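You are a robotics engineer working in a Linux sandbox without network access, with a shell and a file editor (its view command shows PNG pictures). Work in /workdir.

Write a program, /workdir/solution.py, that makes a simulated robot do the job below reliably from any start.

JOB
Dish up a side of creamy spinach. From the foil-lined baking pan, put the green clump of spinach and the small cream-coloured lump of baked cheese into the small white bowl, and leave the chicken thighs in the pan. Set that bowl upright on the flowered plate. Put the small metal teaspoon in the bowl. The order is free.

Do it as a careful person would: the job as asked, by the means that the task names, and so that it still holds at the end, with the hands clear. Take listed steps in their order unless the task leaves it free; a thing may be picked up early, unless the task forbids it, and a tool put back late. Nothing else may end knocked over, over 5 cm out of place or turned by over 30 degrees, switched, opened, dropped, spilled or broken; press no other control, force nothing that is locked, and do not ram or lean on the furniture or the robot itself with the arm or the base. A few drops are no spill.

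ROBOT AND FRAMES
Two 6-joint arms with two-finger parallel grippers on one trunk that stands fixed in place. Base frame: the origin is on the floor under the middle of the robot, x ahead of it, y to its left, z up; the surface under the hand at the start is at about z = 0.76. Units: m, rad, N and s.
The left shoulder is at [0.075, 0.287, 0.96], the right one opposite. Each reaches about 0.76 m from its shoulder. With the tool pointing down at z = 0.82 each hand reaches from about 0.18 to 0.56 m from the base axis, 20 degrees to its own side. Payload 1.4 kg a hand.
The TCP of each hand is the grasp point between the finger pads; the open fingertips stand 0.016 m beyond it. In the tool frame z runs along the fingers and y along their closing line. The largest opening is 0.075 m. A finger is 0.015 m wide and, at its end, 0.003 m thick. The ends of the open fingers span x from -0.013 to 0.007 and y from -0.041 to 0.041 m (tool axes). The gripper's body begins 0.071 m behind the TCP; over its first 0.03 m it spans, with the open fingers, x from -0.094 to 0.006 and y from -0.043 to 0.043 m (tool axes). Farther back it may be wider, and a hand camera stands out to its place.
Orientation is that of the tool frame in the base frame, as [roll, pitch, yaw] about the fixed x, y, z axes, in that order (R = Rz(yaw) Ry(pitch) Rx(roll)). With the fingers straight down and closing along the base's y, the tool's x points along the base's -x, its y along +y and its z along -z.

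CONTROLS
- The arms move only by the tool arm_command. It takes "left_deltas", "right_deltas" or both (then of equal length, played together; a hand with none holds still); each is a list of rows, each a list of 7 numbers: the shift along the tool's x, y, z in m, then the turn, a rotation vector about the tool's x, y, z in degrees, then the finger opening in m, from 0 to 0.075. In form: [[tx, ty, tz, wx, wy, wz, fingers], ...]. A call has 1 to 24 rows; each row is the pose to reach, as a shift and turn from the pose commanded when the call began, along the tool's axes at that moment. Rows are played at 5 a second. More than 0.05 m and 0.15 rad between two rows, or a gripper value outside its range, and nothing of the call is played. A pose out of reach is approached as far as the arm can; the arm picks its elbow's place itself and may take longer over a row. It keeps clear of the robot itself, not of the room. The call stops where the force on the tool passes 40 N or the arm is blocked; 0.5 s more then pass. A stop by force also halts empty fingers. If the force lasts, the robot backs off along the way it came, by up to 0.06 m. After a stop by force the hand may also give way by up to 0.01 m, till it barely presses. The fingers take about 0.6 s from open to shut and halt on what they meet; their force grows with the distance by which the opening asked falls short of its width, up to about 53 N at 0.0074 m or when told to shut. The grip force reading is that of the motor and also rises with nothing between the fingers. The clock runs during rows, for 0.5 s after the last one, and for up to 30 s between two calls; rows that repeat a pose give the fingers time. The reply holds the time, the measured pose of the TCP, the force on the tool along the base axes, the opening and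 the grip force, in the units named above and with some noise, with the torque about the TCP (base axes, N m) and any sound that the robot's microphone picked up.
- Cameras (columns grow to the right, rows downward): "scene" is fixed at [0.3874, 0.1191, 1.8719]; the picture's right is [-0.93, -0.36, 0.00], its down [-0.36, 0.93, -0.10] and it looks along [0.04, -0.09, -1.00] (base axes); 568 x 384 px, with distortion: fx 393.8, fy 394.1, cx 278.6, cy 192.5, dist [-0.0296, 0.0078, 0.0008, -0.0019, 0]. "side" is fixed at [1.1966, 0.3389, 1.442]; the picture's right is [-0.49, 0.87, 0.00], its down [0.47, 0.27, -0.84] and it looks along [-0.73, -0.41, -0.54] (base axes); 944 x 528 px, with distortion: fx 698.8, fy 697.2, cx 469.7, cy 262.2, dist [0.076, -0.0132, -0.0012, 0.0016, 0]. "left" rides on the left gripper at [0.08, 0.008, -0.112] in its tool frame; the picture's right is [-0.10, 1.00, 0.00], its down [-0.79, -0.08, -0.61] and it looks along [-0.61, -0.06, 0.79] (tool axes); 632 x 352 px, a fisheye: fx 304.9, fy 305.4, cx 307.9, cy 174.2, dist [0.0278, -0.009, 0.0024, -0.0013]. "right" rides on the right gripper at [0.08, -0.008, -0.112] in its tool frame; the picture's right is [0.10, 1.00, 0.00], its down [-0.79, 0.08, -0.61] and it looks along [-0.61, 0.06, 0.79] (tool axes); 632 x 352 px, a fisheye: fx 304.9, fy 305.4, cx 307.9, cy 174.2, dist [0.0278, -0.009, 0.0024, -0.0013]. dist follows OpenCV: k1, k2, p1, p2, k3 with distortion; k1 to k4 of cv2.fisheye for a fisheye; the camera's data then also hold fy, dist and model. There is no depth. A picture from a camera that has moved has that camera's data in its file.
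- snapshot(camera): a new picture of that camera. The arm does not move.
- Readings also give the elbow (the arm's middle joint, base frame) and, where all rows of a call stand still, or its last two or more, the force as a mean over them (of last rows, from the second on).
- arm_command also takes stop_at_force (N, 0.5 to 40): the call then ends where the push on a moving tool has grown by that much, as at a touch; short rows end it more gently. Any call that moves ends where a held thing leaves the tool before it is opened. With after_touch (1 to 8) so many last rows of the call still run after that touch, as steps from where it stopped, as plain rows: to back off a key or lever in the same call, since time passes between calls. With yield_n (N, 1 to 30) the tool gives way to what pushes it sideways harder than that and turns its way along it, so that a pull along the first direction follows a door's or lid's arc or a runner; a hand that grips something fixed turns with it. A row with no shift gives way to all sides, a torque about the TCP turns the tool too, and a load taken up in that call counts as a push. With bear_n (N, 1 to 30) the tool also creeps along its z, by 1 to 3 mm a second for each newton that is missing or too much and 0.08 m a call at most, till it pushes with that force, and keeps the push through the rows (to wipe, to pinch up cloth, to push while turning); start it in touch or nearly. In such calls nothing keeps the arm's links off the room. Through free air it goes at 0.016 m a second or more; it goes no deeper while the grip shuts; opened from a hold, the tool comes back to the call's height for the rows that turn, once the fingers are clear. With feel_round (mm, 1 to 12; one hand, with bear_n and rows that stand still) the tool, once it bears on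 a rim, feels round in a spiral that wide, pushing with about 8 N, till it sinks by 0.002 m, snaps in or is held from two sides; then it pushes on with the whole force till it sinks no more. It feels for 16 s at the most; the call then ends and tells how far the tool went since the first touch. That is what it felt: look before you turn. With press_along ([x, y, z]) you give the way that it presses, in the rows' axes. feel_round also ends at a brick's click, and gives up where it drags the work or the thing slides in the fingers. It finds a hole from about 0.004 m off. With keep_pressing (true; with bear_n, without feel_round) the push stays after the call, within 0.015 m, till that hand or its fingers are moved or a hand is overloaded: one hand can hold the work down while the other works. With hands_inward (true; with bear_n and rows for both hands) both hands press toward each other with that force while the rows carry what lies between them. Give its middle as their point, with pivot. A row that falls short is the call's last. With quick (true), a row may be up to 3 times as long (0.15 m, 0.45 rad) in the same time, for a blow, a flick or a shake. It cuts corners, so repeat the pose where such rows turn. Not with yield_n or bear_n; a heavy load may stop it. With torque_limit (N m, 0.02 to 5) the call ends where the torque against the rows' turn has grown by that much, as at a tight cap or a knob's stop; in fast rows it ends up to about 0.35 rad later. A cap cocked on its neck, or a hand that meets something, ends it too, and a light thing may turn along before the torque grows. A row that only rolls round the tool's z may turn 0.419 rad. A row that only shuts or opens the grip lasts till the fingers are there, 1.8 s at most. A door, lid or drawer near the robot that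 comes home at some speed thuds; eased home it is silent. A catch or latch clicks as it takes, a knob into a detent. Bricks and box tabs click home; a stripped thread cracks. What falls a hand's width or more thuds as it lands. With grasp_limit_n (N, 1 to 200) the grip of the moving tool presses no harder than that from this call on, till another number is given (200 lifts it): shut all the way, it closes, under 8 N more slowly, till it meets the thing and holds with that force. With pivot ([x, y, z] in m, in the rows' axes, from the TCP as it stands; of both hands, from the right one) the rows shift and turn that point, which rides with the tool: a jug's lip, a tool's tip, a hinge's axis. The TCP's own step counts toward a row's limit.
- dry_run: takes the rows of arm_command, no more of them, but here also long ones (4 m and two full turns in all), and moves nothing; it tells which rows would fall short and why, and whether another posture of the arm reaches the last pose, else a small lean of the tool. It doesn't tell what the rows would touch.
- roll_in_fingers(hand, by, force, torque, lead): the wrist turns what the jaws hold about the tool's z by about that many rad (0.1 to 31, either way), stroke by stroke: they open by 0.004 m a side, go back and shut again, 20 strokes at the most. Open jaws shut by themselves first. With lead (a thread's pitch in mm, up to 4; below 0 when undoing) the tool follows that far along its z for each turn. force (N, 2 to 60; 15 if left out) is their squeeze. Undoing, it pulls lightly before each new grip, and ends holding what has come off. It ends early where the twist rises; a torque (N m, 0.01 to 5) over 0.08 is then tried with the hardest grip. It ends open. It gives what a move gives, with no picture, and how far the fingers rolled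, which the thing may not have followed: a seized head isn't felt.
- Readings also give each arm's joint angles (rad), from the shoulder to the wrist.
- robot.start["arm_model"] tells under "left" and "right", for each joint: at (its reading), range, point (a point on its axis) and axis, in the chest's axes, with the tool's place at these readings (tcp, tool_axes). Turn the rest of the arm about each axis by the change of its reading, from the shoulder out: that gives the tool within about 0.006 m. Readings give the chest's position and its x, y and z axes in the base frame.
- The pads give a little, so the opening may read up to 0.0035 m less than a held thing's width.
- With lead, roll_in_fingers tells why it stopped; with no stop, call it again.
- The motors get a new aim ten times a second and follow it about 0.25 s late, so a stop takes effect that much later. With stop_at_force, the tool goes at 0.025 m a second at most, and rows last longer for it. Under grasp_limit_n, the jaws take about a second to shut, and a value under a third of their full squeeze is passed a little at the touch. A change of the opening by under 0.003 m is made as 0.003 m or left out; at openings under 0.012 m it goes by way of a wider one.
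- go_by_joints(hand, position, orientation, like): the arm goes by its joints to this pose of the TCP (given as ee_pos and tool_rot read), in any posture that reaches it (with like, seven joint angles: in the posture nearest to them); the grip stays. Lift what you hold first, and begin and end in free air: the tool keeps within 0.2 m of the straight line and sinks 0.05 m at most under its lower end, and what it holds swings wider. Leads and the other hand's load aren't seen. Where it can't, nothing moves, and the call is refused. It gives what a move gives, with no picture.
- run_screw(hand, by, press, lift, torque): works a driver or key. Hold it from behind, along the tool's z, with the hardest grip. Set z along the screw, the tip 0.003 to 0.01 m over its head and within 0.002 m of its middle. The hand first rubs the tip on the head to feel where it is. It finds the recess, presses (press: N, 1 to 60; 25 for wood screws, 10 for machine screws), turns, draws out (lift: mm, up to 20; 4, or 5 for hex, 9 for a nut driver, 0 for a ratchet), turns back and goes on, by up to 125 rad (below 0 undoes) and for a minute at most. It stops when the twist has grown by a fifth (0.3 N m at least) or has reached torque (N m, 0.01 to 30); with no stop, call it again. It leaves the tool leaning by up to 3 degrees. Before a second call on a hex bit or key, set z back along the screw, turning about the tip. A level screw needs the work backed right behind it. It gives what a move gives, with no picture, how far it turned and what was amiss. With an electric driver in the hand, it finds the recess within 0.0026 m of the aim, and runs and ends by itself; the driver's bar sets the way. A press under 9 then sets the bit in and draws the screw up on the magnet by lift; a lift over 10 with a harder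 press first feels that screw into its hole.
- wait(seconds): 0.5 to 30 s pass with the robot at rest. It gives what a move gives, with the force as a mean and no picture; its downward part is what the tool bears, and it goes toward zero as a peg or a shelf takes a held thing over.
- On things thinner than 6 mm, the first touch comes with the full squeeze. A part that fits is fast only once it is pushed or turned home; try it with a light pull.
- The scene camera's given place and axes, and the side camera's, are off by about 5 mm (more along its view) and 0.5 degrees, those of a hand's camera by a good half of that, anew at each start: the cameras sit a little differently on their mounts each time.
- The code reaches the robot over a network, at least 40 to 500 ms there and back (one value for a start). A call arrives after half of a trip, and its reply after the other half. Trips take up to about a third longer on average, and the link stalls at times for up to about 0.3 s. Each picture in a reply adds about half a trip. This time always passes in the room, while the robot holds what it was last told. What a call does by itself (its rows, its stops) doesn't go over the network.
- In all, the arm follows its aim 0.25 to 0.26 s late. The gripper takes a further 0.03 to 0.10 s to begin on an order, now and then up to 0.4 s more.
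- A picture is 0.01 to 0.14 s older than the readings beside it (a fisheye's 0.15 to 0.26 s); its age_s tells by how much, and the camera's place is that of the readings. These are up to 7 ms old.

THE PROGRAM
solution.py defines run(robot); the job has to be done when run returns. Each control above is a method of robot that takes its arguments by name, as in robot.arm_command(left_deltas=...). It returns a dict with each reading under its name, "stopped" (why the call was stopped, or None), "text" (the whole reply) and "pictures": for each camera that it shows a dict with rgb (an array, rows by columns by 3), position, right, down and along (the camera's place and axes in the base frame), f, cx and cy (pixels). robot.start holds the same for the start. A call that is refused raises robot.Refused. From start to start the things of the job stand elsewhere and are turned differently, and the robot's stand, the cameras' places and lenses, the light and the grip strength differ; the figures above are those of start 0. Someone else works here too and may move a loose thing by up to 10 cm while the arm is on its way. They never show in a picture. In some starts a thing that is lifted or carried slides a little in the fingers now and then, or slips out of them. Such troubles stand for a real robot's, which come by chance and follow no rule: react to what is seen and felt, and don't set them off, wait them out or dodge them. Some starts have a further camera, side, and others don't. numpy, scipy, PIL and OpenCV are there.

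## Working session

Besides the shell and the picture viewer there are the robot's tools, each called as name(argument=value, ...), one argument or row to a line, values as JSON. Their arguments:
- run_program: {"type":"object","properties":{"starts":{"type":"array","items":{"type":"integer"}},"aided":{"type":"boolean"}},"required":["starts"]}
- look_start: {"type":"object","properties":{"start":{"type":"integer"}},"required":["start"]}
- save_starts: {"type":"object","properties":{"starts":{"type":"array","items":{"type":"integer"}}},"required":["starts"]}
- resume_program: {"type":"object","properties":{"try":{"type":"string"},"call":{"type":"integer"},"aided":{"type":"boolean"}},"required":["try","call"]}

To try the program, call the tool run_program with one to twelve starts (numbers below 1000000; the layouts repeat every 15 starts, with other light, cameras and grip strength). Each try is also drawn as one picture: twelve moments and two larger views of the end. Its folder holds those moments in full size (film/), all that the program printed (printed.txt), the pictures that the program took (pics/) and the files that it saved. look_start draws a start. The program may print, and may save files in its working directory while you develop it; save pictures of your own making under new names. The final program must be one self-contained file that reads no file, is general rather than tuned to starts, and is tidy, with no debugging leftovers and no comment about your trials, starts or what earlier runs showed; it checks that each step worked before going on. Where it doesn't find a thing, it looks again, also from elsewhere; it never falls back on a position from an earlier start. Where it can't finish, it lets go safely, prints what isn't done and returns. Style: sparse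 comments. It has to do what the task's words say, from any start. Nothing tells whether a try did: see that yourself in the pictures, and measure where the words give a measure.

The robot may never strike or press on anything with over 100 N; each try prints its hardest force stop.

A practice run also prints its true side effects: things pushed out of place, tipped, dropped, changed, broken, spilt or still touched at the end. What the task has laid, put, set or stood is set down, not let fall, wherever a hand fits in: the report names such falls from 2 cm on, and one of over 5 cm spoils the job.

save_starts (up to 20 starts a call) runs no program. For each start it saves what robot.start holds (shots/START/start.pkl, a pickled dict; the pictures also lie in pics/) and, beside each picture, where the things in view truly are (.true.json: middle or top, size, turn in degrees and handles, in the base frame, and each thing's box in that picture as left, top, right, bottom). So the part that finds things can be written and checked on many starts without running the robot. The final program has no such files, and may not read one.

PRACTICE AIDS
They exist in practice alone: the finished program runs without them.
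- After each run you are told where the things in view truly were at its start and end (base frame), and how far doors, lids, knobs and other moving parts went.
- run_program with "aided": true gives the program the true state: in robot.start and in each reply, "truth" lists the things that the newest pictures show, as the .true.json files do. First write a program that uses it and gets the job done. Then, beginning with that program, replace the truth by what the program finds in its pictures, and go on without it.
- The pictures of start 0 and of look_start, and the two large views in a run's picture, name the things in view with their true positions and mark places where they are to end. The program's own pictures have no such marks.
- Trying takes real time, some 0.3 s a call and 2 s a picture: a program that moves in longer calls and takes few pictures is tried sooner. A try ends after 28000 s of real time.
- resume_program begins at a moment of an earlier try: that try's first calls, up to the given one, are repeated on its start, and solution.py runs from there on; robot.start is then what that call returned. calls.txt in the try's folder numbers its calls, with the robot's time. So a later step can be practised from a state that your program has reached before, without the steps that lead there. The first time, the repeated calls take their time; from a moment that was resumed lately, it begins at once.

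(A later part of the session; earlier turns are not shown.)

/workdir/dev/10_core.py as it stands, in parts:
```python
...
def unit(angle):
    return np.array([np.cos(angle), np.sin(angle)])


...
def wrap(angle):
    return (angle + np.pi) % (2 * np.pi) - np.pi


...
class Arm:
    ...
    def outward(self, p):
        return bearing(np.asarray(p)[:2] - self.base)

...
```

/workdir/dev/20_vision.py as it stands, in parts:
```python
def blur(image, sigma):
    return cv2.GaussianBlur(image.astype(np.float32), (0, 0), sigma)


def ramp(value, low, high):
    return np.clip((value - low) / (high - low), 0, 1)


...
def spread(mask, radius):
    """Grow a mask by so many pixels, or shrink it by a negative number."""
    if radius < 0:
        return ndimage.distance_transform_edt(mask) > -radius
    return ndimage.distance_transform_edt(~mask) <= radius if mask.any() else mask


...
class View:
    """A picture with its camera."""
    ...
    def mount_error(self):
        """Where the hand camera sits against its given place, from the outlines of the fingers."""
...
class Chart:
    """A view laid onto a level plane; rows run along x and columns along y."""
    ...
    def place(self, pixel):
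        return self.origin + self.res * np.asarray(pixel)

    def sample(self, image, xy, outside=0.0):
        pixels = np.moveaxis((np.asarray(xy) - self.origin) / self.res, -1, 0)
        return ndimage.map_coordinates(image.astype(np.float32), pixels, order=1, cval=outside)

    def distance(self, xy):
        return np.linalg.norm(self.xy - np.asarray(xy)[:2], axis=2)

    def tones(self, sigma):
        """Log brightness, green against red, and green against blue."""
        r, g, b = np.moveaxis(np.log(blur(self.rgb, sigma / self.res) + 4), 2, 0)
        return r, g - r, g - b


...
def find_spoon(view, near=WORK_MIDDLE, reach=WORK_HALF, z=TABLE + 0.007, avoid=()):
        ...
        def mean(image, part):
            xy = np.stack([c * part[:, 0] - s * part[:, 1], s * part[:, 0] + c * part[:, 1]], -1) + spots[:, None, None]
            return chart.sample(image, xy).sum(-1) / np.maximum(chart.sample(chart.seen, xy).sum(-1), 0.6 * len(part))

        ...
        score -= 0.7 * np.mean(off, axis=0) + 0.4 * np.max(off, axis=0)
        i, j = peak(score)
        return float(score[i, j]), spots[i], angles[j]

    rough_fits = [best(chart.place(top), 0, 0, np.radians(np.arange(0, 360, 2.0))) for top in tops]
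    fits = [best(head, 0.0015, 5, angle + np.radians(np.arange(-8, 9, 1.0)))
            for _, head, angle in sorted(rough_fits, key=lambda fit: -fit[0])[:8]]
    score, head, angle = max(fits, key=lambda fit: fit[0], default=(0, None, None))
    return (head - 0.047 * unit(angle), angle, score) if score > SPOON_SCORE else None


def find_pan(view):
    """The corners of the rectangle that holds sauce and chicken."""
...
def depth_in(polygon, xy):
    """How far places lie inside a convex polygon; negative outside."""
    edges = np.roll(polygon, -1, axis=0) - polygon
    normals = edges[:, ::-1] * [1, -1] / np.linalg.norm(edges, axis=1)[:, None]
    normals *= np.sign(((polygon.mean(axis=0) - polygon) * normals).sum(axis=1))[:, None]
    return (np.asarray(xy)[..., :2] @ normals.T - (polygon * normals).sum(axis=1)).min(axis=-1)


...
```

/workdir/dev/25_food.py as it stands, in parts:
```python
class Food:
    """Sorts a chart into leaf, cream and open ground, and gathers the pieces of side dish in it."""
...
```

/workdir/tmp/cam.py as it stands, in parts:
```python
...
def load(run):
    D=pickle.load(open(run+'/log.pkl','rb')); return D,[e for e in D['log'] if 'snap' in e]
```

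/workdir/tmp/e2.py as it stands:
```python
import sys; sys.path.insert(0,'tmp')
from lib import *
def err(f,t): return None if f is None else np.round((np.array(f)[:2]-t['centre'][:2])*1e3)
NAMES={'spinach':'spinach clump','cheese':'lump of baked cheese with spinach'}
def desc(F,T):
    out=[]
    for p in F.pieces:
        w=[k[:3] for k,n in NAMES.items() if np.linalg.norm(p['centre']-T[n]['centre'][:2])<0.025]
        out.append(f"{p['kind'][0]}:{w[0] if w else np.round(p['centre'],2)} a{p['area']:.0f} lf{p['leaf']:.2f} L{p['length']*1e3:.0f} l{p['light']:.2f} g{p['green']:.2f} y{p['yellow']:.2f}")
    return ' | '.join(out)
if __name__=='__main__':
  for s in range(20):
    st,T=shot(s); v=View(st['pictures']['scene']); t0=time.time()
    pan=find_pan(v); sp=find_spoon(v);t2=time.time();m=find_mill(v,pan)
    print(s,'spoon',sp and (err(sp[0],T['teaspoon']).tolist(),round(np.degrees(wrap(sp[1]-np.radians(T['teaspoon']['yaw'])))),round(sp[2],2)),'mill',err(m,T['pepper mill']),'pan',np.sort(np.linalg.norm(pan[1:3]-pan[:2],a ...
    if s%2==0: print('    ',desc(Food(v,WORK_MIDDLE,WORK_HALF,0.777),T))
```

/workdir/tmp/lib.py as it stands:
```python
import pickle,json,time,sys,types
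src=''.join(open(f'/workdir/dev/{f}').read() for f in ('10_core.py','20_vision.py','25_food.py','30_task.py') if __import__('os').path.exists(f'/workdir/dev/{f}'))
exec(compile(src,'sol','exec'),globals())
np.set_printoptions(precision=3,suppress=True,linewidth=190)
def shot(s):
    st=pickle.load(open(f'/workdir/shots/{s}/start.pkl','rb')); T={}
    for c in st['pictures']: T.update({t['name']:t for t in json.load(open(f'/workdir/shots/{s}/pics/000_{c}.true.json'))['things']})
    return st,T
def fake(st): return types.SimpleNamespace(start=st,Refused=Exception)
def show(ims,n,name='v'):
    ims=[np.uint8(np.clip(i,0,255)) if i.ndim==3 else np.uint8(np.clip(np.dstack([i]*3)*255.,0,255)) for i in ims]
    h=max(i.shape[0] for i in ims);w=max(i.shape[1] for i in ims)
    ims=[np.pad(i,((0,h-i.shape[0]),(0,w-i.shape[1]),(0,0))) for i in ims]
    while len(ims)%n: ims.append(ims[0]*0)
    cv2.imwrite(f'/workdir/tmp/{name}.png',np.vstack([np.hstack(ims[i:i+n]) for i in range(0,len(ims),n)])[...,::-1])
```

```bash
cd /workdir; cat > tmp/e3.py <<'E'
import sys; sys.path.insert(0,'tmp')
from lib import *
from e2 import desc
L=pickle.load(open('runs/005_start0/log.pkl','rb'))
st=L['start']; T={t['name']:t for t in st['truth']}
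arms={h:Arm(fake(st),h) for h in('left','right')}
for h,a in arms.items():
    a.mount,sc=View(st['pictures'][h],a).mount_error(); print(h,a.mount,sc)
ims=[]
for i,e in enumerate(L['log'],1):
    if e['call']=='snapshot' and e['kw']['camera']=='left' and i in (8,10,12,15,37,40,42,44):
        a=arms['left']; a.reply=e['last']; v=View(e['rep']['pictures']['left'],a)
        F=Food(v,np.array([0.52,0.23]),0.1,0.775)
        print(i,a.pos,desc(F,T))
        for p in F.pieces: print('    ',p['kind'],p['centre'])
        im=F.chart.rgb.copy(); im[~F.chart.seen]*=0.4
        m=im*0.3; m[F.leaf]=(0,255,0); m[F.cream]=(255,255,255)
        ims+= [cv2.resize(x[::-1,::-1],None,fx=1.7,fy=1.7) for x in (im,m)]
print(T['spinach clump'],T['lump of baked cheese with spinach'])
show(ims,4)
E
python3 tmp/e3.py
```

```text
left [0.    0.001 0.001] 0.8182376327323914
right [ 0.001  0.001 -0.001] 0.8001437592315673
8 [0.49  0.198 0.867] s:spi a890 lf0.93 L37 l-1.19 g0.03 y0.67 | c:che a351 lf0.57 L28 l-0.76 g0.05 y0.32 | c:spi a884 lf0.94 L36 l-1.20 g0.04 y0.65
     spinach [0.549 0.268]
     cheese [0.494 0.199]
     cheese [0.55  0.269]
10 [0.488 0.197 0.827] s:spi a920 lf0.93 L37 l-1.20 g0.04 y0.65 | c:che a849 lf0.43 L44 l-0.66 g0.04 y0.26 | c:spi a910 lf0.93 L36 l-1.20 g0.04 y0.64
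     spinach [0.549 0.267]
     cheese [0.486 0.203]
     cheese [0.549 0.267]
12 [0.489 0.196 0.811] s:spi a995 lf0.92 L37 l-1.24 g0.04 y0.65 | c:che a854 lf0.43 L45 l-0.71 g0.03 y0.27 | c:spi a984 lf0.93 L37 l-1.23 g0.04 y0.64
     spinach [0.55  0.267]
     cheese [0.486 0.203]
     cheese [0.55  0.266]
40 [0.549 0.252 0.782] s:spi a910 lf0.94 L35 l-1.39 g0.03 y0.70 | c:spi a910 lf0.94 L36 l-1.39 g0.04 y0.68
     spinach [0.55  0.264]
     cheese [0.551 0.264]
42 [0.552 0.252 0.782] s:spi a707 lf0.91 L38 l-1.39 g0.04 y0.70 | c:spi a681 lf0.94 L37 l-1.38 g0.04 y0.68
     spinach [0.553 0.264]
     cheese [0.553 0.264]
{'name': 'spinach clump', 'centre': [0.556, 0.259, 0.772], 'corners': [[0.535, 0.26, 0.773], [0.547, 0.235, 0.773], [0.565, 0.238, 0.768], [0.561, 0.289, 0.769]], 'top_z': 0.785} {'name': 'lump of baked cheese with spinach', 'centre': [0.491, 0.197, 0.769], 'corners': [[0.472, 0.209, 0.768], [0.494, 0.168, 0.77], [0.512, 0.197, 0.768], [0.475, 0.221, 0.768]], 'top_z': 0.777}
```

View /workdir/tmp/v.png

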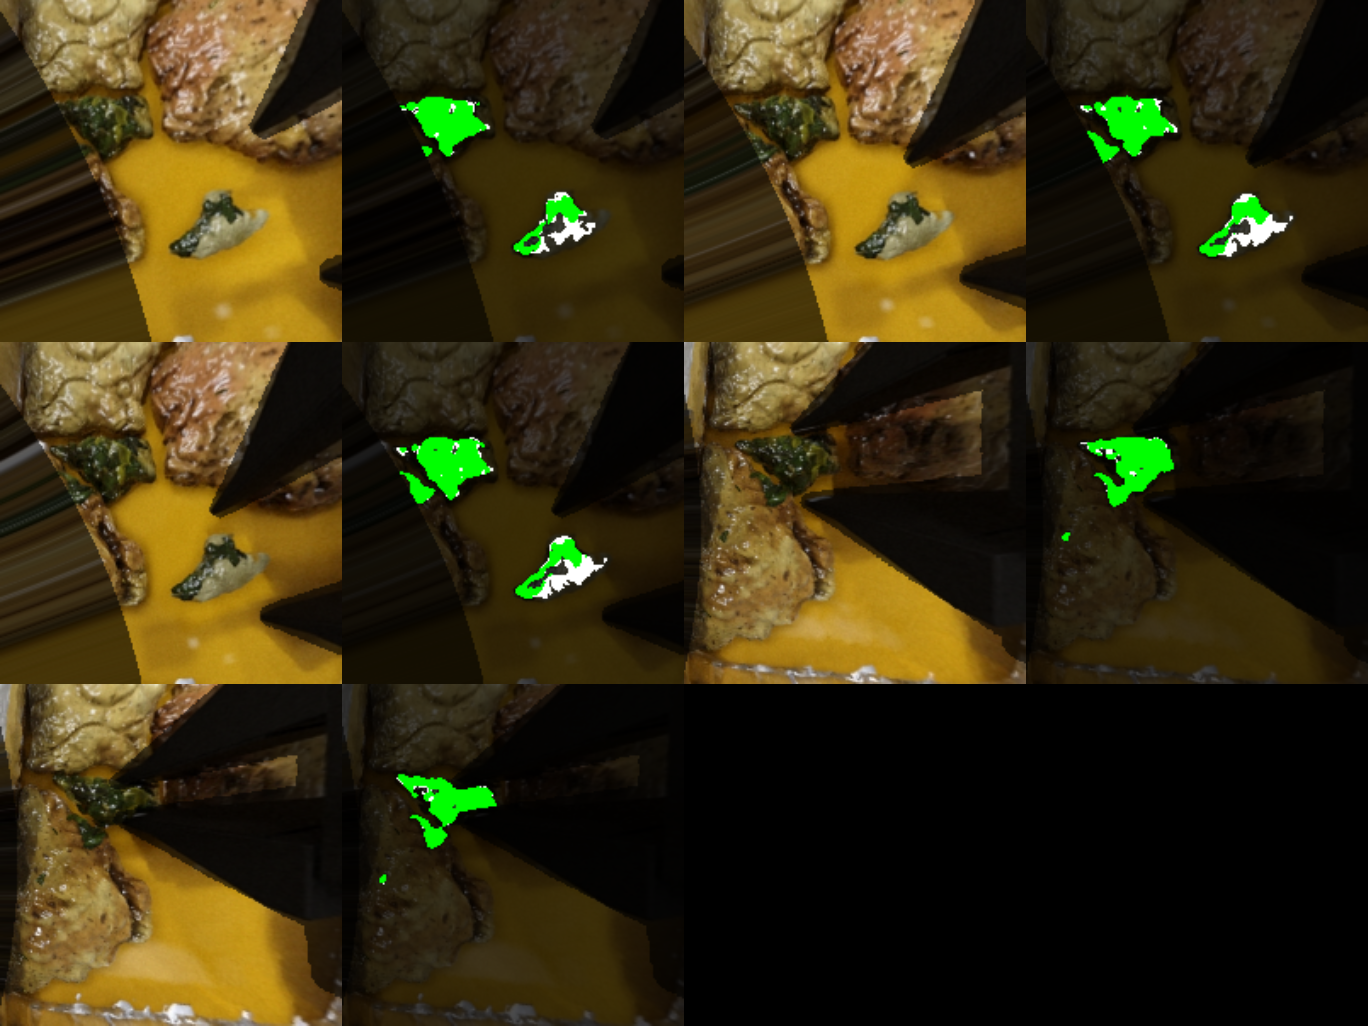

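```bash
cd /workdir; cat > tmp/e4.py <<'E'
import sys; sys.path.insert(0,'tmp')
from lib import *
L=pickle.load(open('runs/005_start0/log.pkl','rb'))
ims=[]
idx=[(i,e['kw']['camera']) for i,e in enumerate(L['log'],1) if e['call']=='snapshot']
print(idx)
for i in (23,26,33,53,56,63,74,76,81,84,88,91):
    e=L['log'][i-1]
    if e['call']!='snapshot': print('no',i); continue
    im=list(e['rep']['pictures'].values())[0]['rgb'].copy(); cv2.putText(im,str(i),(5,20),0,0.7,(255,0,0),2)
    ims.append(cv2.resize(im,(474,264),interpolation=cv2.INTER_AREA))
show(ims,3)
E
python3 tmp/e4.py
```

```text
[(3, 'scene'), (6, 'left'), (8, 'left'), (10, 'left'), (12, 'left'), (14, 'left'), (16, 'left'), (19, 'left'), (20, 'scene'), (22, 'left'), (24, 'left'), (26, 'left'), (28, 'left'), (29, 'scene'), (30, 'scene'), (32, 'left'), (34, 'left'), (36, 'left'), (38, 'left'), (40, 'left'), (42, 'left'), (45, 'left'), (46, 'scene'), (48, 'left'), (50, 'left'), (52, 'left'), (54, 'left'), (55, 'scene'), (58, 'scene'), (61, 'right'), (63, 'right'), (65, 'right'), (67, 'right'), (69, 'right'), (70, 'scene'), (71, 'scene'), (73, 'right'), (75, 'right'), (76, 'scene'), (78, 'right'), (80, 'right'), (81, 'scene'), (82, 'scene'), (83, 'scene'), (85, 'right'), (87, 'right'), (89, 'right'), (91, 'right'), (92, 'scene'), (94, 'right'), (95, 'scene'), (96, 'side'), (98, 'right'), (99, 'scene'), (101, 'scene'), (103, 'scene'), (105, 'scene'), (107, 'scene'), (108, 'right'), (110, 'right'), (112, 'right'), (114, 'scene')]
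no 23
no 33
no 53
no 56
no 74
no 84
no 88
```

View /workdir/tmp/v.png

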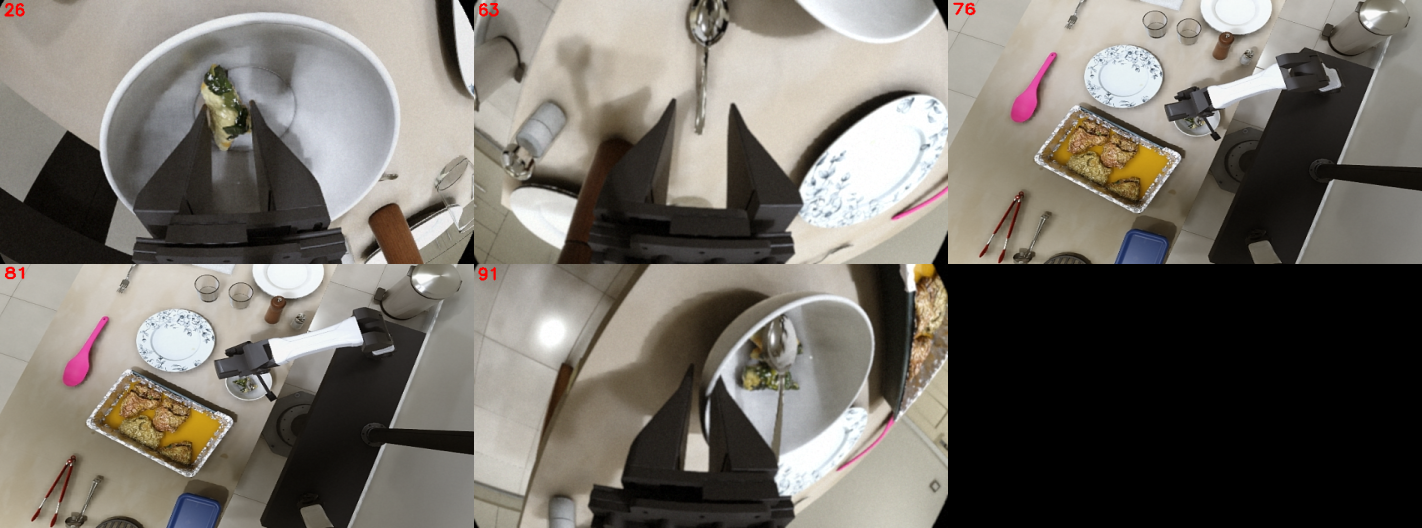

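```bash
cd /workdir; sed -i 's/for i in (23,26,33,53,56,63,74,76,81,84,88,91)/for i in (6,19,22,28,32,45,48,54,61,69,73,80)/' tmp/e4.py; python3 tmp/e4.py >/dev/null; python3 - <<'E'
import sys; sys.path.insert(0,'tmp')
from lib import *
for s in range(15):
    st,T=shot(s); a=Arm(fake(st),'right')
    sp=T['teaspoon']; c=np.array(sp['centre'][:2]); yaw=np.radians(sp['yaw'])
    def rel(n):
        if n not in T: return None
        d=np.array(T[n]['centre'][:2])-c; return np.round([d@unit(yaw),d@unit(yaw+np.pi/2)],3)
    pl=np.array(T['flowered plate']['centre'][:2]); b=np.array(T['small bowl']['centre'][:2])
    print(s,'roll',round(np.degrees(wrap(yaw-a.outward(c)-np.pi))),'r',round(np.linalg.norm(c-a.base),2),'mill',rel('pepper mill'),'salt',rel('salt shaker'),'bowl',rel('small bowl'),'plate r',round(np.linalg.norm(pl-a.base),3),'bowl r',round(np.linalg.norm(b-a.base),3), 'b-pl',round(np.linalg.norm(b-pl),2))
print(T.keys()); print(a.points,a.axes,a.range,a.tcp0,a.q0)
E
```

```text
0 roll -66 r 0.36 mill [-0.109  0.088] salt [-0.056  0.161] bowl [ 0.133 -0.082] plate r 0.646 bowl r 0.414 b-pl 0.3
1 roll 164 r 0.33 mill [ 0.033 -0.082] salt [-0.055 -0.101] bowl [-0.06   0.112] plate r 0.593 bowl r 0.33 b-pl 0.27
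2 roll -179 r 0.28 mill [ 0.012 -0.089] salt [-0.078 -0.079] bowl [-0.011  0.167] plate r 0.678 bowl r 0.31 b-pl 0.42
3 roll -65 r 0.41 mill [-0.074  0.126] salt [-0.022  0.2  ] bowl [ 0.122 -0.098] plate r 0.679 bowl r 0.475 b-pl 0.26
4 roll -131 r 0.31 mill [-0.078 -0.145] salt [-0.121 -0.065] bowl [ 0.181 -0.002] plate r 0.676 bowl r 0.455 b-pl 0.29
5 roll -11 r 0.43 mill [0.02  0.125] salt [0.11 0.13] bowl [ 0.071 -0.137] plate r 0.64 bowl r 0.411 b-pl 0.26
6 roll -120 r 0.34 mill [-0.084 -0.1  ] salt [-0.118 -0.016] bowl [0.188 0.015] plate r 0.64 bowl r 0.455 b-pl 0.24
7 roll -34 r 0.37 mill [-0.094  0.14 ] salt [-0.013  0.18 ] bowl [ 0.039 -0.123] plate r 0.721 bowl r 0.429 b-pl 0.34
8 roll 118 r 0.34 mill [ 0.129 -0.021] salt [ 0.066 -0.086] bowl [-0.078  0.171] plate r 0.657 bowl r 0.476 b-pl 0.23
9 roll 129 r 0.37 mill [ 0.082 -0.14 ] salt [ 0.003 -0.183] bowl [-0.061  0.118] plate r 0.626 bowl r 0.446 b-pl 0.29
10 roll 136 r 0.37 mill [ 0.079 -0.062] salt [ 0.002 -0.11 ] bowl [-0.089  0.135] plate r 0.683 bowl r 0.433 b-pl 0.3
11 roll 166 r 0.39 mill [ 0.026 -0.074] salt [-0.062 -0.093] bowl [-0.091  0.171] plate r 0.703 bowl r 0.388 b-pl 0.36
12 roll -21 r 0.37 mill [-0.05   0.112] salt [0.04 0.12] bowl [ 0.018 -0.136] plate r 0.657 bowl r 0.426 b-pl 0.27
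13 roll -154 r 0.37 mill [-0.052 -0.126] salt [-0.117 -0.064] bowl [0.15 0.09] plate r 0.684 bowl r 0.484 b-pl 0.27
14 roll -131 r 0.37 mill [-0.102 -0.092] salt [-0.147 -0.015] bowl [0.152 0.059] plate r 0.685 bowl r 0.455 b-pl 0.31
dict_keys(['lump of baked cheese with spinach', 'small bowl', 'spinach clump', 'flowered plate', 'teaspoon', 'salt shaker', 'pepper mill', 'baked chicken thigh', 'foil-lined baking pan', 'lid'])
[[ 0.06  -0.3    0.919]
 [ 0.075 -0.287  0.96 ]
 [ 0.098 -0.269  1.222]
 [ 0.293 -0.112  1.259]
 [ 0.323 -0.087  1.185]
 [ 0.293 -0.112  1.15 ]] [[ 0.     0.     1.   ]
 [-0.628  0.778  0.   ]
 [-0.628  0.778  0.   ]
 [-0.628  0.778  0.   ]
 [-0.778 -0.628  0.001]
 [ 0.002 -0.004 -1.   ]] [[-2.583  3.019]
 [-1.536  2.059]
 [ 0.035  3.054]
 [-1.536  1.536]
 [ 0.035  3.107]
 [-2.059  2.059]] [ 0.249 -0.113  1.019] [0.679 0.112 1.554 1.478 1.576 0.673]
```

View /workdir/tmp/v.png

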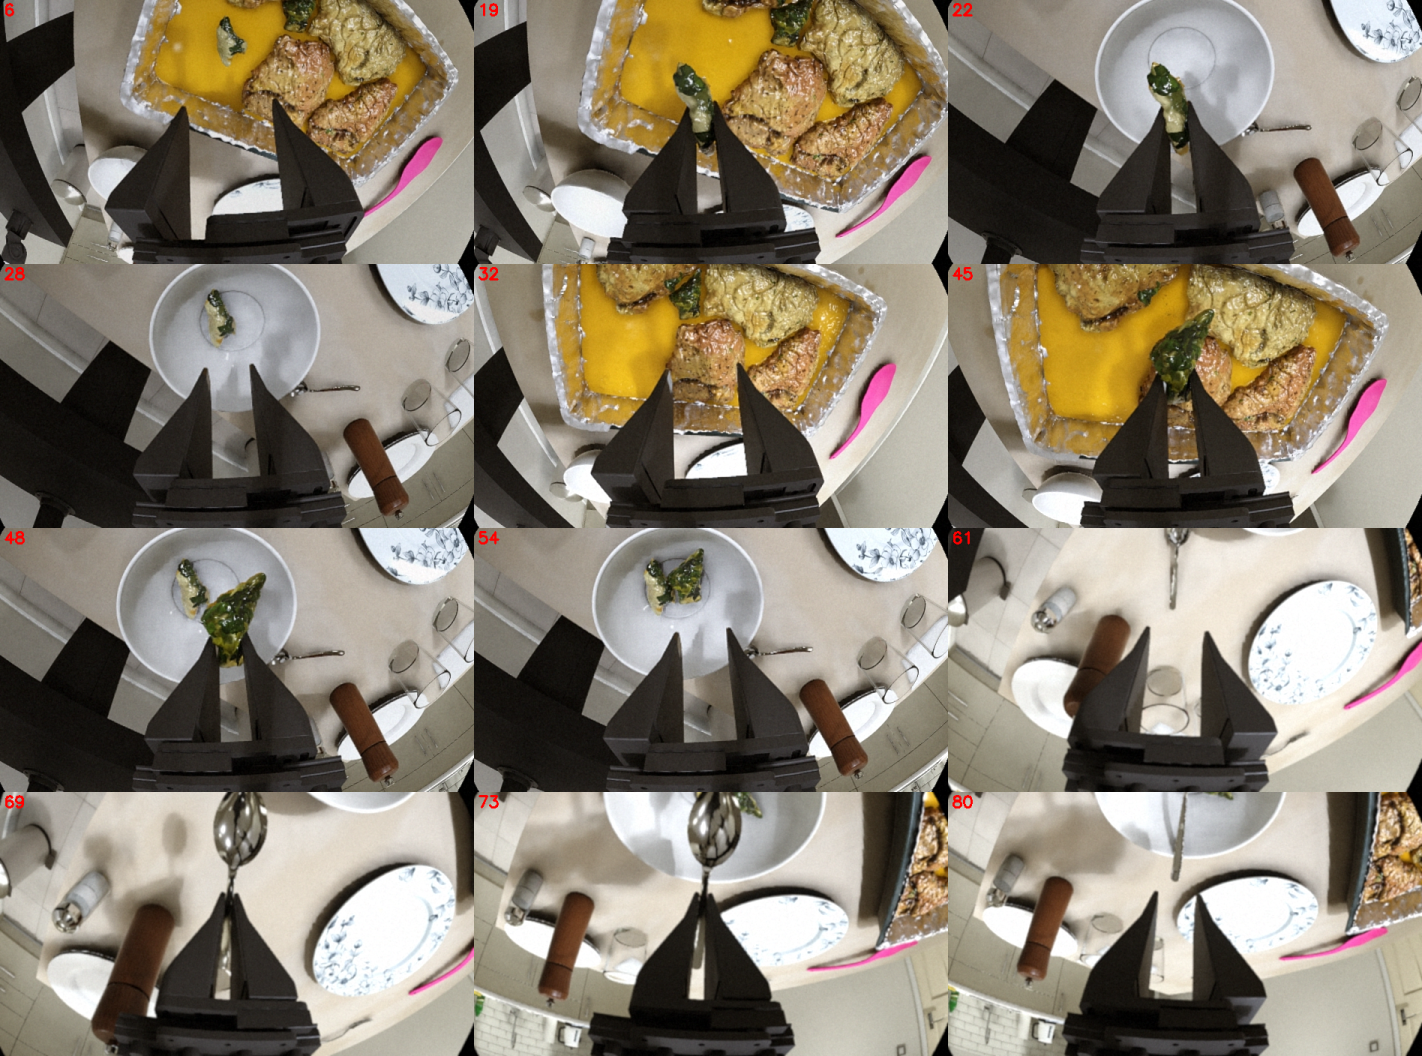

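```bash
cd /workdir; cp dev/10_core.py tmp/10_core_old.py; cat > dev/10_core.py <<'E'
"""Dish up the spinach: food and teaspoon into the small bowl, the bowl onto the flowered plate."""
from types import SimpleNamespace

import cv2
import numpy as np
from scipy import ndimage
from scipy.spatial.transform import Rotation

TABLE = 0.76
TIP = 0.016
BOWL_R, BOWL_H, BOWL_FLOOR = 0.074, 0.067, 0.011
PLATE_R, PLATE_H, PLATE_FLOOR = 0.134, 0.022, 0.009
MILL_R, MILL_H = 0.028, 0.18
WORK_MIDDLE, WORK_HALF = np.array([0.56, 0.0]), np.array([0.36, 0.46])
UP = np.array([0.0, 0.0, 1.0])
JOINTS = [0, 1, 3, 4, 5, 6]
HIGH = np.array([-0.65, 0.1, 1.55, 1.35, 1.57, 0.0])
STIFFNESS = np.array([80.0, 80.0, 80.0, 10.0, 10.0, 10.0])
# How far each joint trails its command through friction (rad).
DRAG = np.array([3.5, 12.5, 9.0, 5.5, 5.0, 5.0]) * 1e-3

norm, rad = np.linalg.norm, np.radians


class Setback(Exception):
    """A step did not work; look again and retry."""


def unit(angle):
    return np.array([np.cos(angle), np.sin(angle)])


def bearing(v):
    return np.arctan2(v[1], v[0])


def wrap(angle):
    return (angle + np.pi) % (2 * np.pi) - np.pi


def at(xy, z):
    return np.array([xy[0], xy[1], z], float)


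def turn(rotvec):
    return Rotation.from_rotvec(rotvec).as_matrix()


def rotvec(R):
    return Rotation.from_matrix(R).as_rotvec()


def swung(tilt, toward):
    """The turn that swings what points down toward a bearing."""
    return turn(at(unit(toward - np.pi / 2), 0) * tilt)


def tool_axes(heading):
    """Fingers down, with the tool's x along a bearing."""
    x = at(unit(heading), 0)
    return np.c_[x, np.cross(-UP, x), -UP]


def tcp_for(point, R, z):
    """Where the TCP is when the fingertips, on their way through a point, are at height z."""
    return point + R[:, 2] * ((z - point[2]) / R[2, 2] - TIP)


class Arm:
    def __init__(self, robot, name):
        self.robot, self.name, self.reply = robot, name, robot.start
        model = robot.start["arm_model"][name]
        chest = np.array(robot.start["chest position"])
        self.q0 = np.array(model["at"])[JOINTS]
        self.range = np.array(model["range"])[JOINTS]
        self.points = np.array(model["point"])[JOINTS] + chest
        self.axes = np.array(model["axis"])[JOINTS]
        self.axes /= norm(self.axes, axis=1)[:, None]
        self.tcp0 = np.array(model["tcp"]) + chest
        self.R0 = turn(rotvec(np.array(model["tool_axes"]).T))
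        self.base = self.points[0, :2]
        self.side = np.sign(self.base[1])
        self.grip = 0.075
        self.mount = np.zeros(3)
        self.load, self.load_at = 0.0, np.zeros(3)
        self.command = self.commanded = None

    @property
    def q(self):
        return np.array(self.reply[self.name + "_joint angles"])[JOINTS]

    @property
    def pos(self):
        return np.array(self.reply[self.name + "_ee_pos"])

    @property
    def rot(self):
        return Rotation.from_euler("xyz", self.reply[self.name + "_tool_rot"]).as_matrix()

    @property
    def tips(self):
        return self.pos + TIP * self.rot[:, 2]

    @property
    def width(self):
        return self.reply[self.name + "_grip_width"]

    @property
    def holds(self):
        return self.grip == 0 and self.width > 0.002

    def outward(self, p):
        return bearing((np.asarray(p)[..., :2] - self.base).T)

    def chain(self, q):
        R, t = np.broadcast_to(np.eye(3), q.shape[:-1] + (3, 3)), np.zeros(q.shape[:-1] + (3,))
        points, axes = [], []
        for joint, (point, axis) in enumerate(zip(self.points, self.axes)):
            step = turn(axis * (q - self.q0)[..., joint, None])
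            points.append(R @ point + t)
            axes.append(R @ axis)
            t = t + (R @ (point - step @ point)[..., None])[..., 0]
            R = R @ step
        return R @ self.tcp0 + t, R @ self.R0, np.stack(points, -2), np.stack(axes, -2)

    def fk(self, q):
        return self.chain(np.asarray(q))[:2]

    def ik(self, p, R, q=None, straight=0.2):
        """Joint angles for poses, clear of the joint ends and a stretched elbow, and which poses they reach."""
        p, R = np.reshape(p, (-1, 3)), np.reshape(R, (-1, 3, 3))
        low, high = self.range[:, 0] + 0.05, self.range[:, 1] - 0.05
        low[2] = straight
        if q is None:
            out = self.outward(p)
            q = np.tile([0.0, 0.7, 1.3, 1.0, 1.57, 0.0], (len(p), 1))
            q[:, 0], q[:, 5] = -self.side * out, self.side * wrap(bearing(R[:, :, 0].T) - out - np.pi)
        q = np.clip(np.broadcast_to(q, (len(p), 6)), low, high)
        for _ in range(25):
            tcp, now, points, axes = self.chain(q)
            error = np.c_[p - tcp, 0.2 * rotvec(R @ now.transpose(0, 2, 1))]
            reached = norm(error, axis=1) < 2e-4
            if reached.all():
                break
            J = np.concatenate([np.cross(axes, tcp[:, None] - points), 0.2 * axes], axis=2)
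            step = (J @ np.linalg.solve(J.transpose(0, 2, 1) @ J + 2e-5 * np.eye(6), error[..., None]))[..., 0]
            q = np.clip(q + step / np.maximum(1, 2 * np.abs(step).max(axis=1, keepdims=True)), low, high)
        return q, reached

    def lean(self, point, R, heights, straight=0.3):
        """The tool's axes, tilted outward just enough for the fingertips to reach these heights by a point."""
        tilted = [swung(tilt, self.outward(point)) @ R for tilt in rad(np.arange(0, 46, 1.5))]
        reached = [self.ik([tcp_for(point, T, z) for T in tilted], tilted, straight=straight)[1] for z in heights]
        reached = np.all(reached, axis=0)
        return tilted[reached.argmax()] if reached.any() else None

    def sag(self, q):
        """How far the joints give for each newton of load."""
        tcp, R, points, axes = self.chain(np.asarray(q))
        return np.cross(axes, (tcp + R @ self.load_at)[..., None, :] - points)[..., 2] / STIFFNESS

    def anchor(self):
        """Make the commanded pose a known one: where the hand is now."""
        self.command, self.commanded = self.q, (self.pos, self.rot)
        try:
            self.reply = self.robot.go_by_joints(
                hand=self.name, position=self.pos.tolist(), orientation=self.reply[self.name + "_tool_rot"],
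                like=self.reply[self.name + "_joint angles"])
        except self.robot.Refused:
            pass

    def play(self, commands, **options):
        if self.command is None:
            self.anchor()
        for first in range(0, len(commands), 24):
            part = np.array(commands[first:first + 24])
            (p0, R0), (p, R) = self.commanded, self.fk(part)
            rows = np.c_[(p - p0) @ R0, np.degrees(rotvec(R0.T @ R)), np.full(len(part), self.grip)]
            self.reply = self.robot.arm_command(**{self.name + "_deltas": rows.tolist()}, **options)
            self.command, self.commanded = part[-1], (p[-1], R[-1])
            if self.reply["stopped"] or "out of reach" in self.reply["text"]:
                self.command = None
                raise Setback(f"the {self.name} arm was stopped: {self.reply['stopped'] or 'out of reach'}")

    def follow(self, path, load=None):
        """Lead each joint by its friction and its load along the path, and ease off at the end."""
        path = np.array([*path, path[-1], path[-1]])
        lead = DRAG * np.clip(np.diff([self.q, *path], axis=0) / 0.001, -1, 1)
        lead[-2] = lead[-3]
        loads = np.linspace(self.load, self.load if load is None else load, len(path))
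        self.load = loads[-1]
        self.play(path + lead + loads[:, None] * self.sag(path))

    def line(self, p, R, speed=0.08):
        p0, R0 = self.pos, self.rot
        spin = rotvec(R @ R0.T)
        n = int(np.ceil(max(norm(p - p0) / (0.2 * speed), norm(spin) / 0.07, 1)))
        shares = np.arange(1, n + 1)[:, None] / n
        path, reached = self.ik(p0 + shares * (p - p0), turn(shares * spin) @ R0, self.q, straight=0.12)
        if not reached.all():
            raise Setback("the way is out of reach")
        self.follow(path)

    def arc(self, start, goal, speed):
        """A way by the joints that eases in and out and does not dip."""
        p, R = self.fk(np.linspace(start, goal, 9))
        length = norm(np.diff(p, axis=0), axis=1).sum()
        angle = norm(rotvec(R[1:] @ R[:-1].transpose(0, 2, 1)), axis=1).sum()
        n = int(np.ceil(1.6 * max(length / (0.2 * speed), angle / 0.105, 1)))
        shares = 0.5 - 0.5 * np.cos(np.pi * np.arange(1, n + 1) / n)
        path, ends = start + shares[:, None] * (goal - start), p[[0, -1], 2]
        p, R = self.fk(path)
        p[:, 2] = np.maximum(p[:, 2], np.interp(shares, [0, 1], ends))
        raised, reached = self.ik(p, R, path, straight=0.12)
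        return raised if reached.all() else path

    def fingers(self, opening, force=None):
        self.grip = float(np.clip(opening, 0, 0.075))
        if self.command is None:
            self.anchor()
        options = {} if force is None else {"grasp_limit_n": force}
        for _ in range(5):
            before = self.width
            self.play([self.command] * 3, **options)
            if abs(self.width - self.grip) < 0.002 or abs(self.width - before) < 0.001:
                break
E
python3 - <<'E'
import sys; sys.path.insert(0,'tmp')
from lib import *
st,T=shot(0); a=Arm(fake(st),'left')
for r in (0.45,0.48,0.5,0.52,0.54,0.56,0.6,0.64,0.68):
    p=at(a.base+[r,0],0.775); out=[]
    for hs,s in (((0.755,),0.3),((0.755,0.81),0.3),((0.755,0.86),0.3),((0.755,0.86),0.2),((0.9,),0.3)):
        t=time.time();R=a.lean(p,tool_axes(rad(95)),hs,s); out.append(None if R is None else round(np.degrees(np.arccos(-R[2,2]))))
    print(r,out,round(time.time()-t,3))
a=Arm(fake(st),'right')
for r in (0.52,0.55,0.58,0.6,0.62,0.64,0.66):
    p=at(a.base+[r,0],0.815); out=[]
    for hd in (90,120,65):
      for hs,s in (((0.80,0.83),0.45),((0.80,0.83),0.3)):
        R=a.lean(p,tool_axes(rad(hd)),hs,s); out.append(None if R is None else round(np.degrees(np.arccos(-R[2,2]))))
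    print(r,out)
E
```

```text
0.45 [0, 0, 0, 0, 0] 0.005
0.48 [0, 0, 0, 0, 2] 0.017
0.5 [0, 0, 0, 0, 3] 0.017
0.52 [0, 2, 3, 3, 6] 0.019
0.54 [3, 5, 6, 6, 9] 0.017
0.56 [9, 9, 9, 9, 10] 0.018
0.6 [18, 18, 18, 18, 16] 0.017
0.64 [28, 28, 28, 28, 23] 0.012
0.68 [40, 40, 40, 40, 27] 0.021
0.52 [2, 2, 6, 6, 0, 0]
0.55 [8, 8, 12, 12, 5, 3]
0.58 [14, 14, 19, 18, 10, 9]
0.6 [19, 18, 24, 24, 15, 14]
0.62 [24, 23, 28, 28, 19, 18]
0.64 [28, 28, 34, 33, 24, 24]
0.66 [34, 33, 39, 39, 30, 28]
```

```bash
cd /workdir; cat > dev/25_food.py <<'E'


def food_colours(chart):
    """Which parts of a chart are leaf, pale green, cream and open sauce, with its tones against the sauce."""
    light, green, yellow = chart.tones(0.001)
    seen = chart.seen
    pale = seen & (yellow < 0.35) & (light > np.percentile(light[seen], 50))
    yellow -= np.clip(np.median(yellow[pale]), -0.05, 0.15) if pale.any() else 0.08
    sauce = seen & (yellow > 1.15) & (green < -0.03)
    if sauce.sum() * chart.res**2 > 0.002:
        lit = np.percentile(light[sauce], 80)
        green -= np.median(green[sauce & (light > lit - 0.25)]) + 0.23
    else:
        lit = np.percentile(light[seen], 70)
        green -= np.median(green[pale]) if pale.any() else 0
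    light -= lit
    leaf = seen & (light < -0.5) & (green > -0.1) & (yellow > 0.05) & (green + 0.25 * yellow > 0.075)
    pale = seen & (light < 0.1) & (green > -0.07)
    cream = pale & (green + 0.25 * yellow > 0.04) & (yellow > 0.12)
    return SimpleNamespace(light=light, leaf=leaf, pale=pale, cream=cream, sauce=sauce)


def find_food(view, kind, near=WORK_MIDDLE, reach=WORK_HALF, z=TABLE + 0.015, avoid=()):
    """The blob that best has the size and colours of the spinach or of the cheese."""
    chart = Chart(view, near, np.add(reach, 0.07), z, 0.001 if np.max(reach) < 0.15 else 0.0015)
    if chart.seen.mean() < 0.05:
        return None
    colours, mm = food_colours(chart), 0.001 / chart.res
    if kind == "spinach":
        masks = [(colours.leaf, 0.4, 4.5), (colours.leaf, 0.65, 4.5), (colours.leaf, 0.4, 8)]
    else:
        masks = [(colours.leaf | colours.pale, 0.5, 4.5), (colours.leaf | colours.cream, 0.4, 4.5)]
    best, top = None, 0.25
    for rank, (mask, level, neck) in enumerate(masks):
        mask = ndimage.binary_fill_holes(blur(mask, 1.5 * mm) > level)
        labels, _ = ndimage.label(spread(mask, -neck * mm))
        for label, box in enumerate(ndimage.find_objects(labels), 1):
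            box = tuple(slice(max(s.start - int(20 * mm), 0), s.stop + int(20 * mm)) for s in box)
            own = spread(labels[box] == label, (neck + 2) * mm) & mask[box]
            area = own.sum() / mm**2
            if not 300 < area < 2000:
                continue
            spots = chart.xy[box][own]
            centre = spots.mean(axis=0)
            if (np.abs(centre - near[:2]) > reach).any() or any(norm(centre - c[:2]) < r for c, r in avoid):
                continue
            leaf, light = colours.leaf[box][own].mean(), colours.light[box][own].mean()
            score = np.exp(-np.log(area / 830) ** 2 / 0.35) * 0.85**rank
            score *= ramp(max(cv2.minAreaRect(np.float32(spots))[1]), 0.085, 0.065)
            score *= ramp(chart.seen[box][spread(own, 3 * mm)].mean(), 0.8, 0.95)
            if kind == "spinach":
                score *= ramp(leaf, 0.65, 0.85) * ramp(light, -2.1, -1.7)
            else:
                score *= ramp(leaf, 0.03, 0.12) * ramp(leaf, 0.8, 0.65) * ramp(light, -1.4, -1.0)
            if score > top:
                top, best = score, SimpleNamespace(centre=centre, spots=spots, chart=chart, sauce=colours.sauce, score=score)
    return best


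def food_grips(piece, pan, headings):
    """Rated ways to pinch a piece across its middle, with the fingers clear of its neighbours."""
    chart = piece.chart
    taken = ~piece.sauce & (depth_in(pan, chart.xy) > -0.005) if pan is not None else np.zeros_like(chart.seen)
    taken[tuple(np.int32(np.round((piece.spots - chart.origin) / chart.res)).T)] = False
    taken = np.where(chart.seen, taken, 0.5)
    gaps = np.arange(0.003, 0.012, 0.002)
    sole = np.mgrid[-0.002:0.0061:0.002, -0.010:0.0071:0.002].reshape(2, -1).T
    heel = np.mgrid[0.0:0.0061:0.003, -0.028:-0.012:0.004].reshape(2, -1).T
    grips = []
    for heading in headings:
        axes = np.array([unit(heading - np.pi / 2), unit(heading)])
        across, along = axes @ (piece.spots - piece.centre).T
        for shift in np.arange(-0.008, 0.0081, 0.002):
            halves = [across[np.abs(along - shift - s) < 0.0035] for s in (-0.0035, 0.0035)]
            if min(map(len, halves)) < 8:
                continue
            cost, jaws, slopes = (shift / 0.008) ** 2, [], []
            for side in (-1, 1):
                edges = [np.max(side * half) for half in halves]
                slopes.append((edges[1] - edges[0]) / 0.007)
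                places = np.c_[max(edges) + gaps, np.full(len(gaps), shift)][:, None]
                crowd = sum(weight * chart.sample(taken, piece.centre + (places + part) * [side, 1] @ axes).mean(axis=1)
                            for weight, part in ((1, sole), (0.3, heel)))
                costs = crowd * (1 + gaps / 0.004) + 0.4 * (1 - gaps / gaps[-1])
                cost += costs.min()
                jaws.append(side * places[costs.argmin(), 0, 0])
            cost += 1.5 * (slopes[0] + slopes[1]) ** 2 + 0.4 * (slopes[0] - slopes[1]) ** 2 + np.ptp(across) / 0.01
            if jaws[1] - jaws[0] < 0.072:
                point = at(piece.centre + [np.mean(jaws), shift] @ axes, chart.z)
                grips.append(SimpleNamespace(cost=cost, point=point, heading=heading, opening=jaws[1] - jaws[0]))
    return sorted(grips, key=lambda grip: grip.cost)


def food_in_bowl(view, bowl):
    """The places in the bowl that food covers, a square millimetre each."""
    chart = Chart(view, bowl, BOWL_R, bowl[2] - BOWL_H + BOWL_FLOOR + 0.01, 0.001)
    _, _, yellow = chart.tones(0.0015)
    inside = chart.seen & (chart.distance(bowl) < 0.052)
    if not inside.any():
        return np.empty((0, 2))
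    return chart.xy[inside & spread(spread(yellow > np.percentile(yellow[inside], 30) + 0.15, -2), 2)]


def find_handle(view, bowl):
    """The bearing at which the spoon's handle crosses the wall of the bowl."""
    chart = Chart(view, bowl, 0.1, bowl[2] - 0.003, 0.001)
    light = chart.tones(0.0006)[0]
    angles = rad(np.arange(0, 360, 1.0))
    spots = bowl[:2] + unit(angles).T[:, None] * np.arange(0.048, 0.069, 0.002)[:, None]
    wall = chart.sample(light, spots)
    dark = (ndimage.median_filter(wall, (41, 1), mode="wrap") - wall) * (chart.sample(chart.seen, spots) > 0.99)
    score = np.percentile(ndimage.maximum_filter1d(dark, 7, axis=0, mode="wrap"), 30, axis=1)
    return (angles[score.argmax()], score.max()) if score.max() > 0.08 else None
E
sed -i 's/np.linalg.norm/norm/g; s/np.radians/rad/g; s/SPOON_SCORE/0.45/' dev/20_vision.py
cat > tmp/e3.py <<'E'
import sys; sys.path.insert(0,'tmp')
from lib import *
NAMES={'spinach':'spinach clump','cheese':'lump of baked cheese with spinach'}
def draw(piece,g,half=0.05,k=4):
    c=piece.chart; ch=Chart(c.view,piece.centre,half,c.z,0.001/k); im=np.ascontiguousarray(ch.rgb*1.3)
    P=lambda xy:np.int32(np.round((np.asarray(xy)-ch.origin)/ch.res))[...,::-1]
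    m=np.zeros(c.seen.shape,np.uint8); m[tuple(np.int32(np.round((piece.spots-c.origin)/c.res)).T)]=1
    for ct in cv2.findContours(m,cv2.RETR_EXTERNAL,cv2.CHAIN_APPROX_NONE)[0]: cv2.polylines(im,[P(c.place(ct[:,0,::-1]))],True,(0,255,255),1)
    if g:
        x=unit(g.heading);y=unit(g.heading-np.pi/2)
        for s in(-1,1): cv2.polylines(im,[P([g.point[:2]+s*y*(g.opening/2+t)+x*u for t,u in((0,-.007),(0,.006),(.004,.006),(.004,-.007))])],True,(255,0,255),2)
    return np.ascontiguousarray(im[::-1,::-1])
if __name__=='__main__':
  ims=[]
  for s in range(20):
    st,T=shot(s); v=View(st['pictures']['scene']); pan=find_pan(v); out=[s]
    for kind in NAMES:
        t=time.time();p=find_food(v,kind); t1=time.time()
        if p is None: out+=[kind,None]; continue
        g=food_grips(p,pan,rad(np.arange(40,190,5.)))[0]
        out+=[kind,np.round((p.centre-T[NAMES[kind]]['centre'][:2])*1e3),round(p.score,2),round(np.degrees(g.heading)-90),round(g.opening,3),round(t1-t,1),round(time.time()-t1,1)]
        if s<12: ims.append(draw(p,g,0.045,2.5))
    print(*out)
  show(ims,6)
E
python3 tmp/e3.py
```

```text
0 spinach [9. 2.] 1.0 5 0.034 0.3 0.4 cheese [ 9. -1.] 0.83 15 0.053 0.2 0.4
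1 spinach [-2. -3.] 1.0 0 0.034 0.2 0.3 cheese [-2. -4.] 1.0 15 0.052 0.1 0.3
2 spinach [-11.   1.] 1.0 10 0.039 0.1 0.3 cheese [-10.  -1.] 0.99 15 0.051 0.1 0.3
3 spinach [7. 7.] 0.95 -45 0.03 0.1 0.3 cheese [6. 2.] 0.84 20 0.045 0.1 0.3
4 spinach [-11.  14.] 0.98 15 0.043 0.2 0.3 cheese [-10.  10.] 0.79 60 0.052 0.1 0.3
5 spinach [ 0. 11.] 0.97 5 0.034 0.1 0.3 cheese [0. 8.] 1.0 10 0.053 0.1 0.3
6 spinach [-3. 16.] 0.96 5 0.032 0.1 0.3 cheese [-3.  9.] 0.83 20 0.053 0.1 0.3
7 spinach [4. 6.] 0.98 0 0.033 0.1 0.3 cheese [3. 3.] 0.85 20 0.051 0.1 0.3
8 spinach [-5. 10.] 0.99 0 0.033 0.1 0.3 cheese [-4.  3.] 0.84 15 0.049 0.1 0.3
9 spinach [-5. -4.] 0.95 15 0.042 0.2 0.3 cheese [-6. -6.] 0.84 20 0.051 0.1 0.3
10 spinach [-10.  14.] 1.0 15 0.042 0.2 0.3 cheese [-12.  12.] 0.81 20 0.053 0.1 0.3
11 spinach [-12.  -4.] 0.98 10 0.04 0.2 0.3 cheese [-12.  -6.] 0.85 20 0.053 0.1 0.3
12 spinach [-6.  1.] 0.99 0 0.033 0.1 0.3 cheese [-5. -1.] 1.0 20 0.052 0.1 0.3
13 spinach [ 3. -5.] 0.94 0 0.031 0.1 0.3 cheese [  2. -11.] 0.85 60 0.047 0.1 0.3
14 spinach [-2. -3.] 0.92 25 0.045 0.1 0.3 cheese [  3. -11.] 0.82 -10 0.041 0.1 0.3
15 spinach [-8.  4.] 0.94 10 0.045 0.1 0.3 cheese [-7.  3.] 0.97 10 0.052 0.1 0.3
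16 spinach [-4.  5.] 0.99 5 0.035 0.1 0.3 cheese [-4.  2.] 0.82 20 0.053 0.1 0.3
17 spinach [-11.  -1.] 0.98 0 0.033 0.1 0.3 cheese [-10.  -2.] 1.0 20 0.051 0.1 0.3
18 spinach [-17.  -1.] 1.0 0 0.031 0.1 0.3 cheese [-15.  -6.] 0.84 25 0.05 0.1 0.3
19 spinach [-2.  2.] 0.96 0 0.031 0.1 0.3 cheese [-2.  1.] 0.85 15 0.052 0.1 0.3
```

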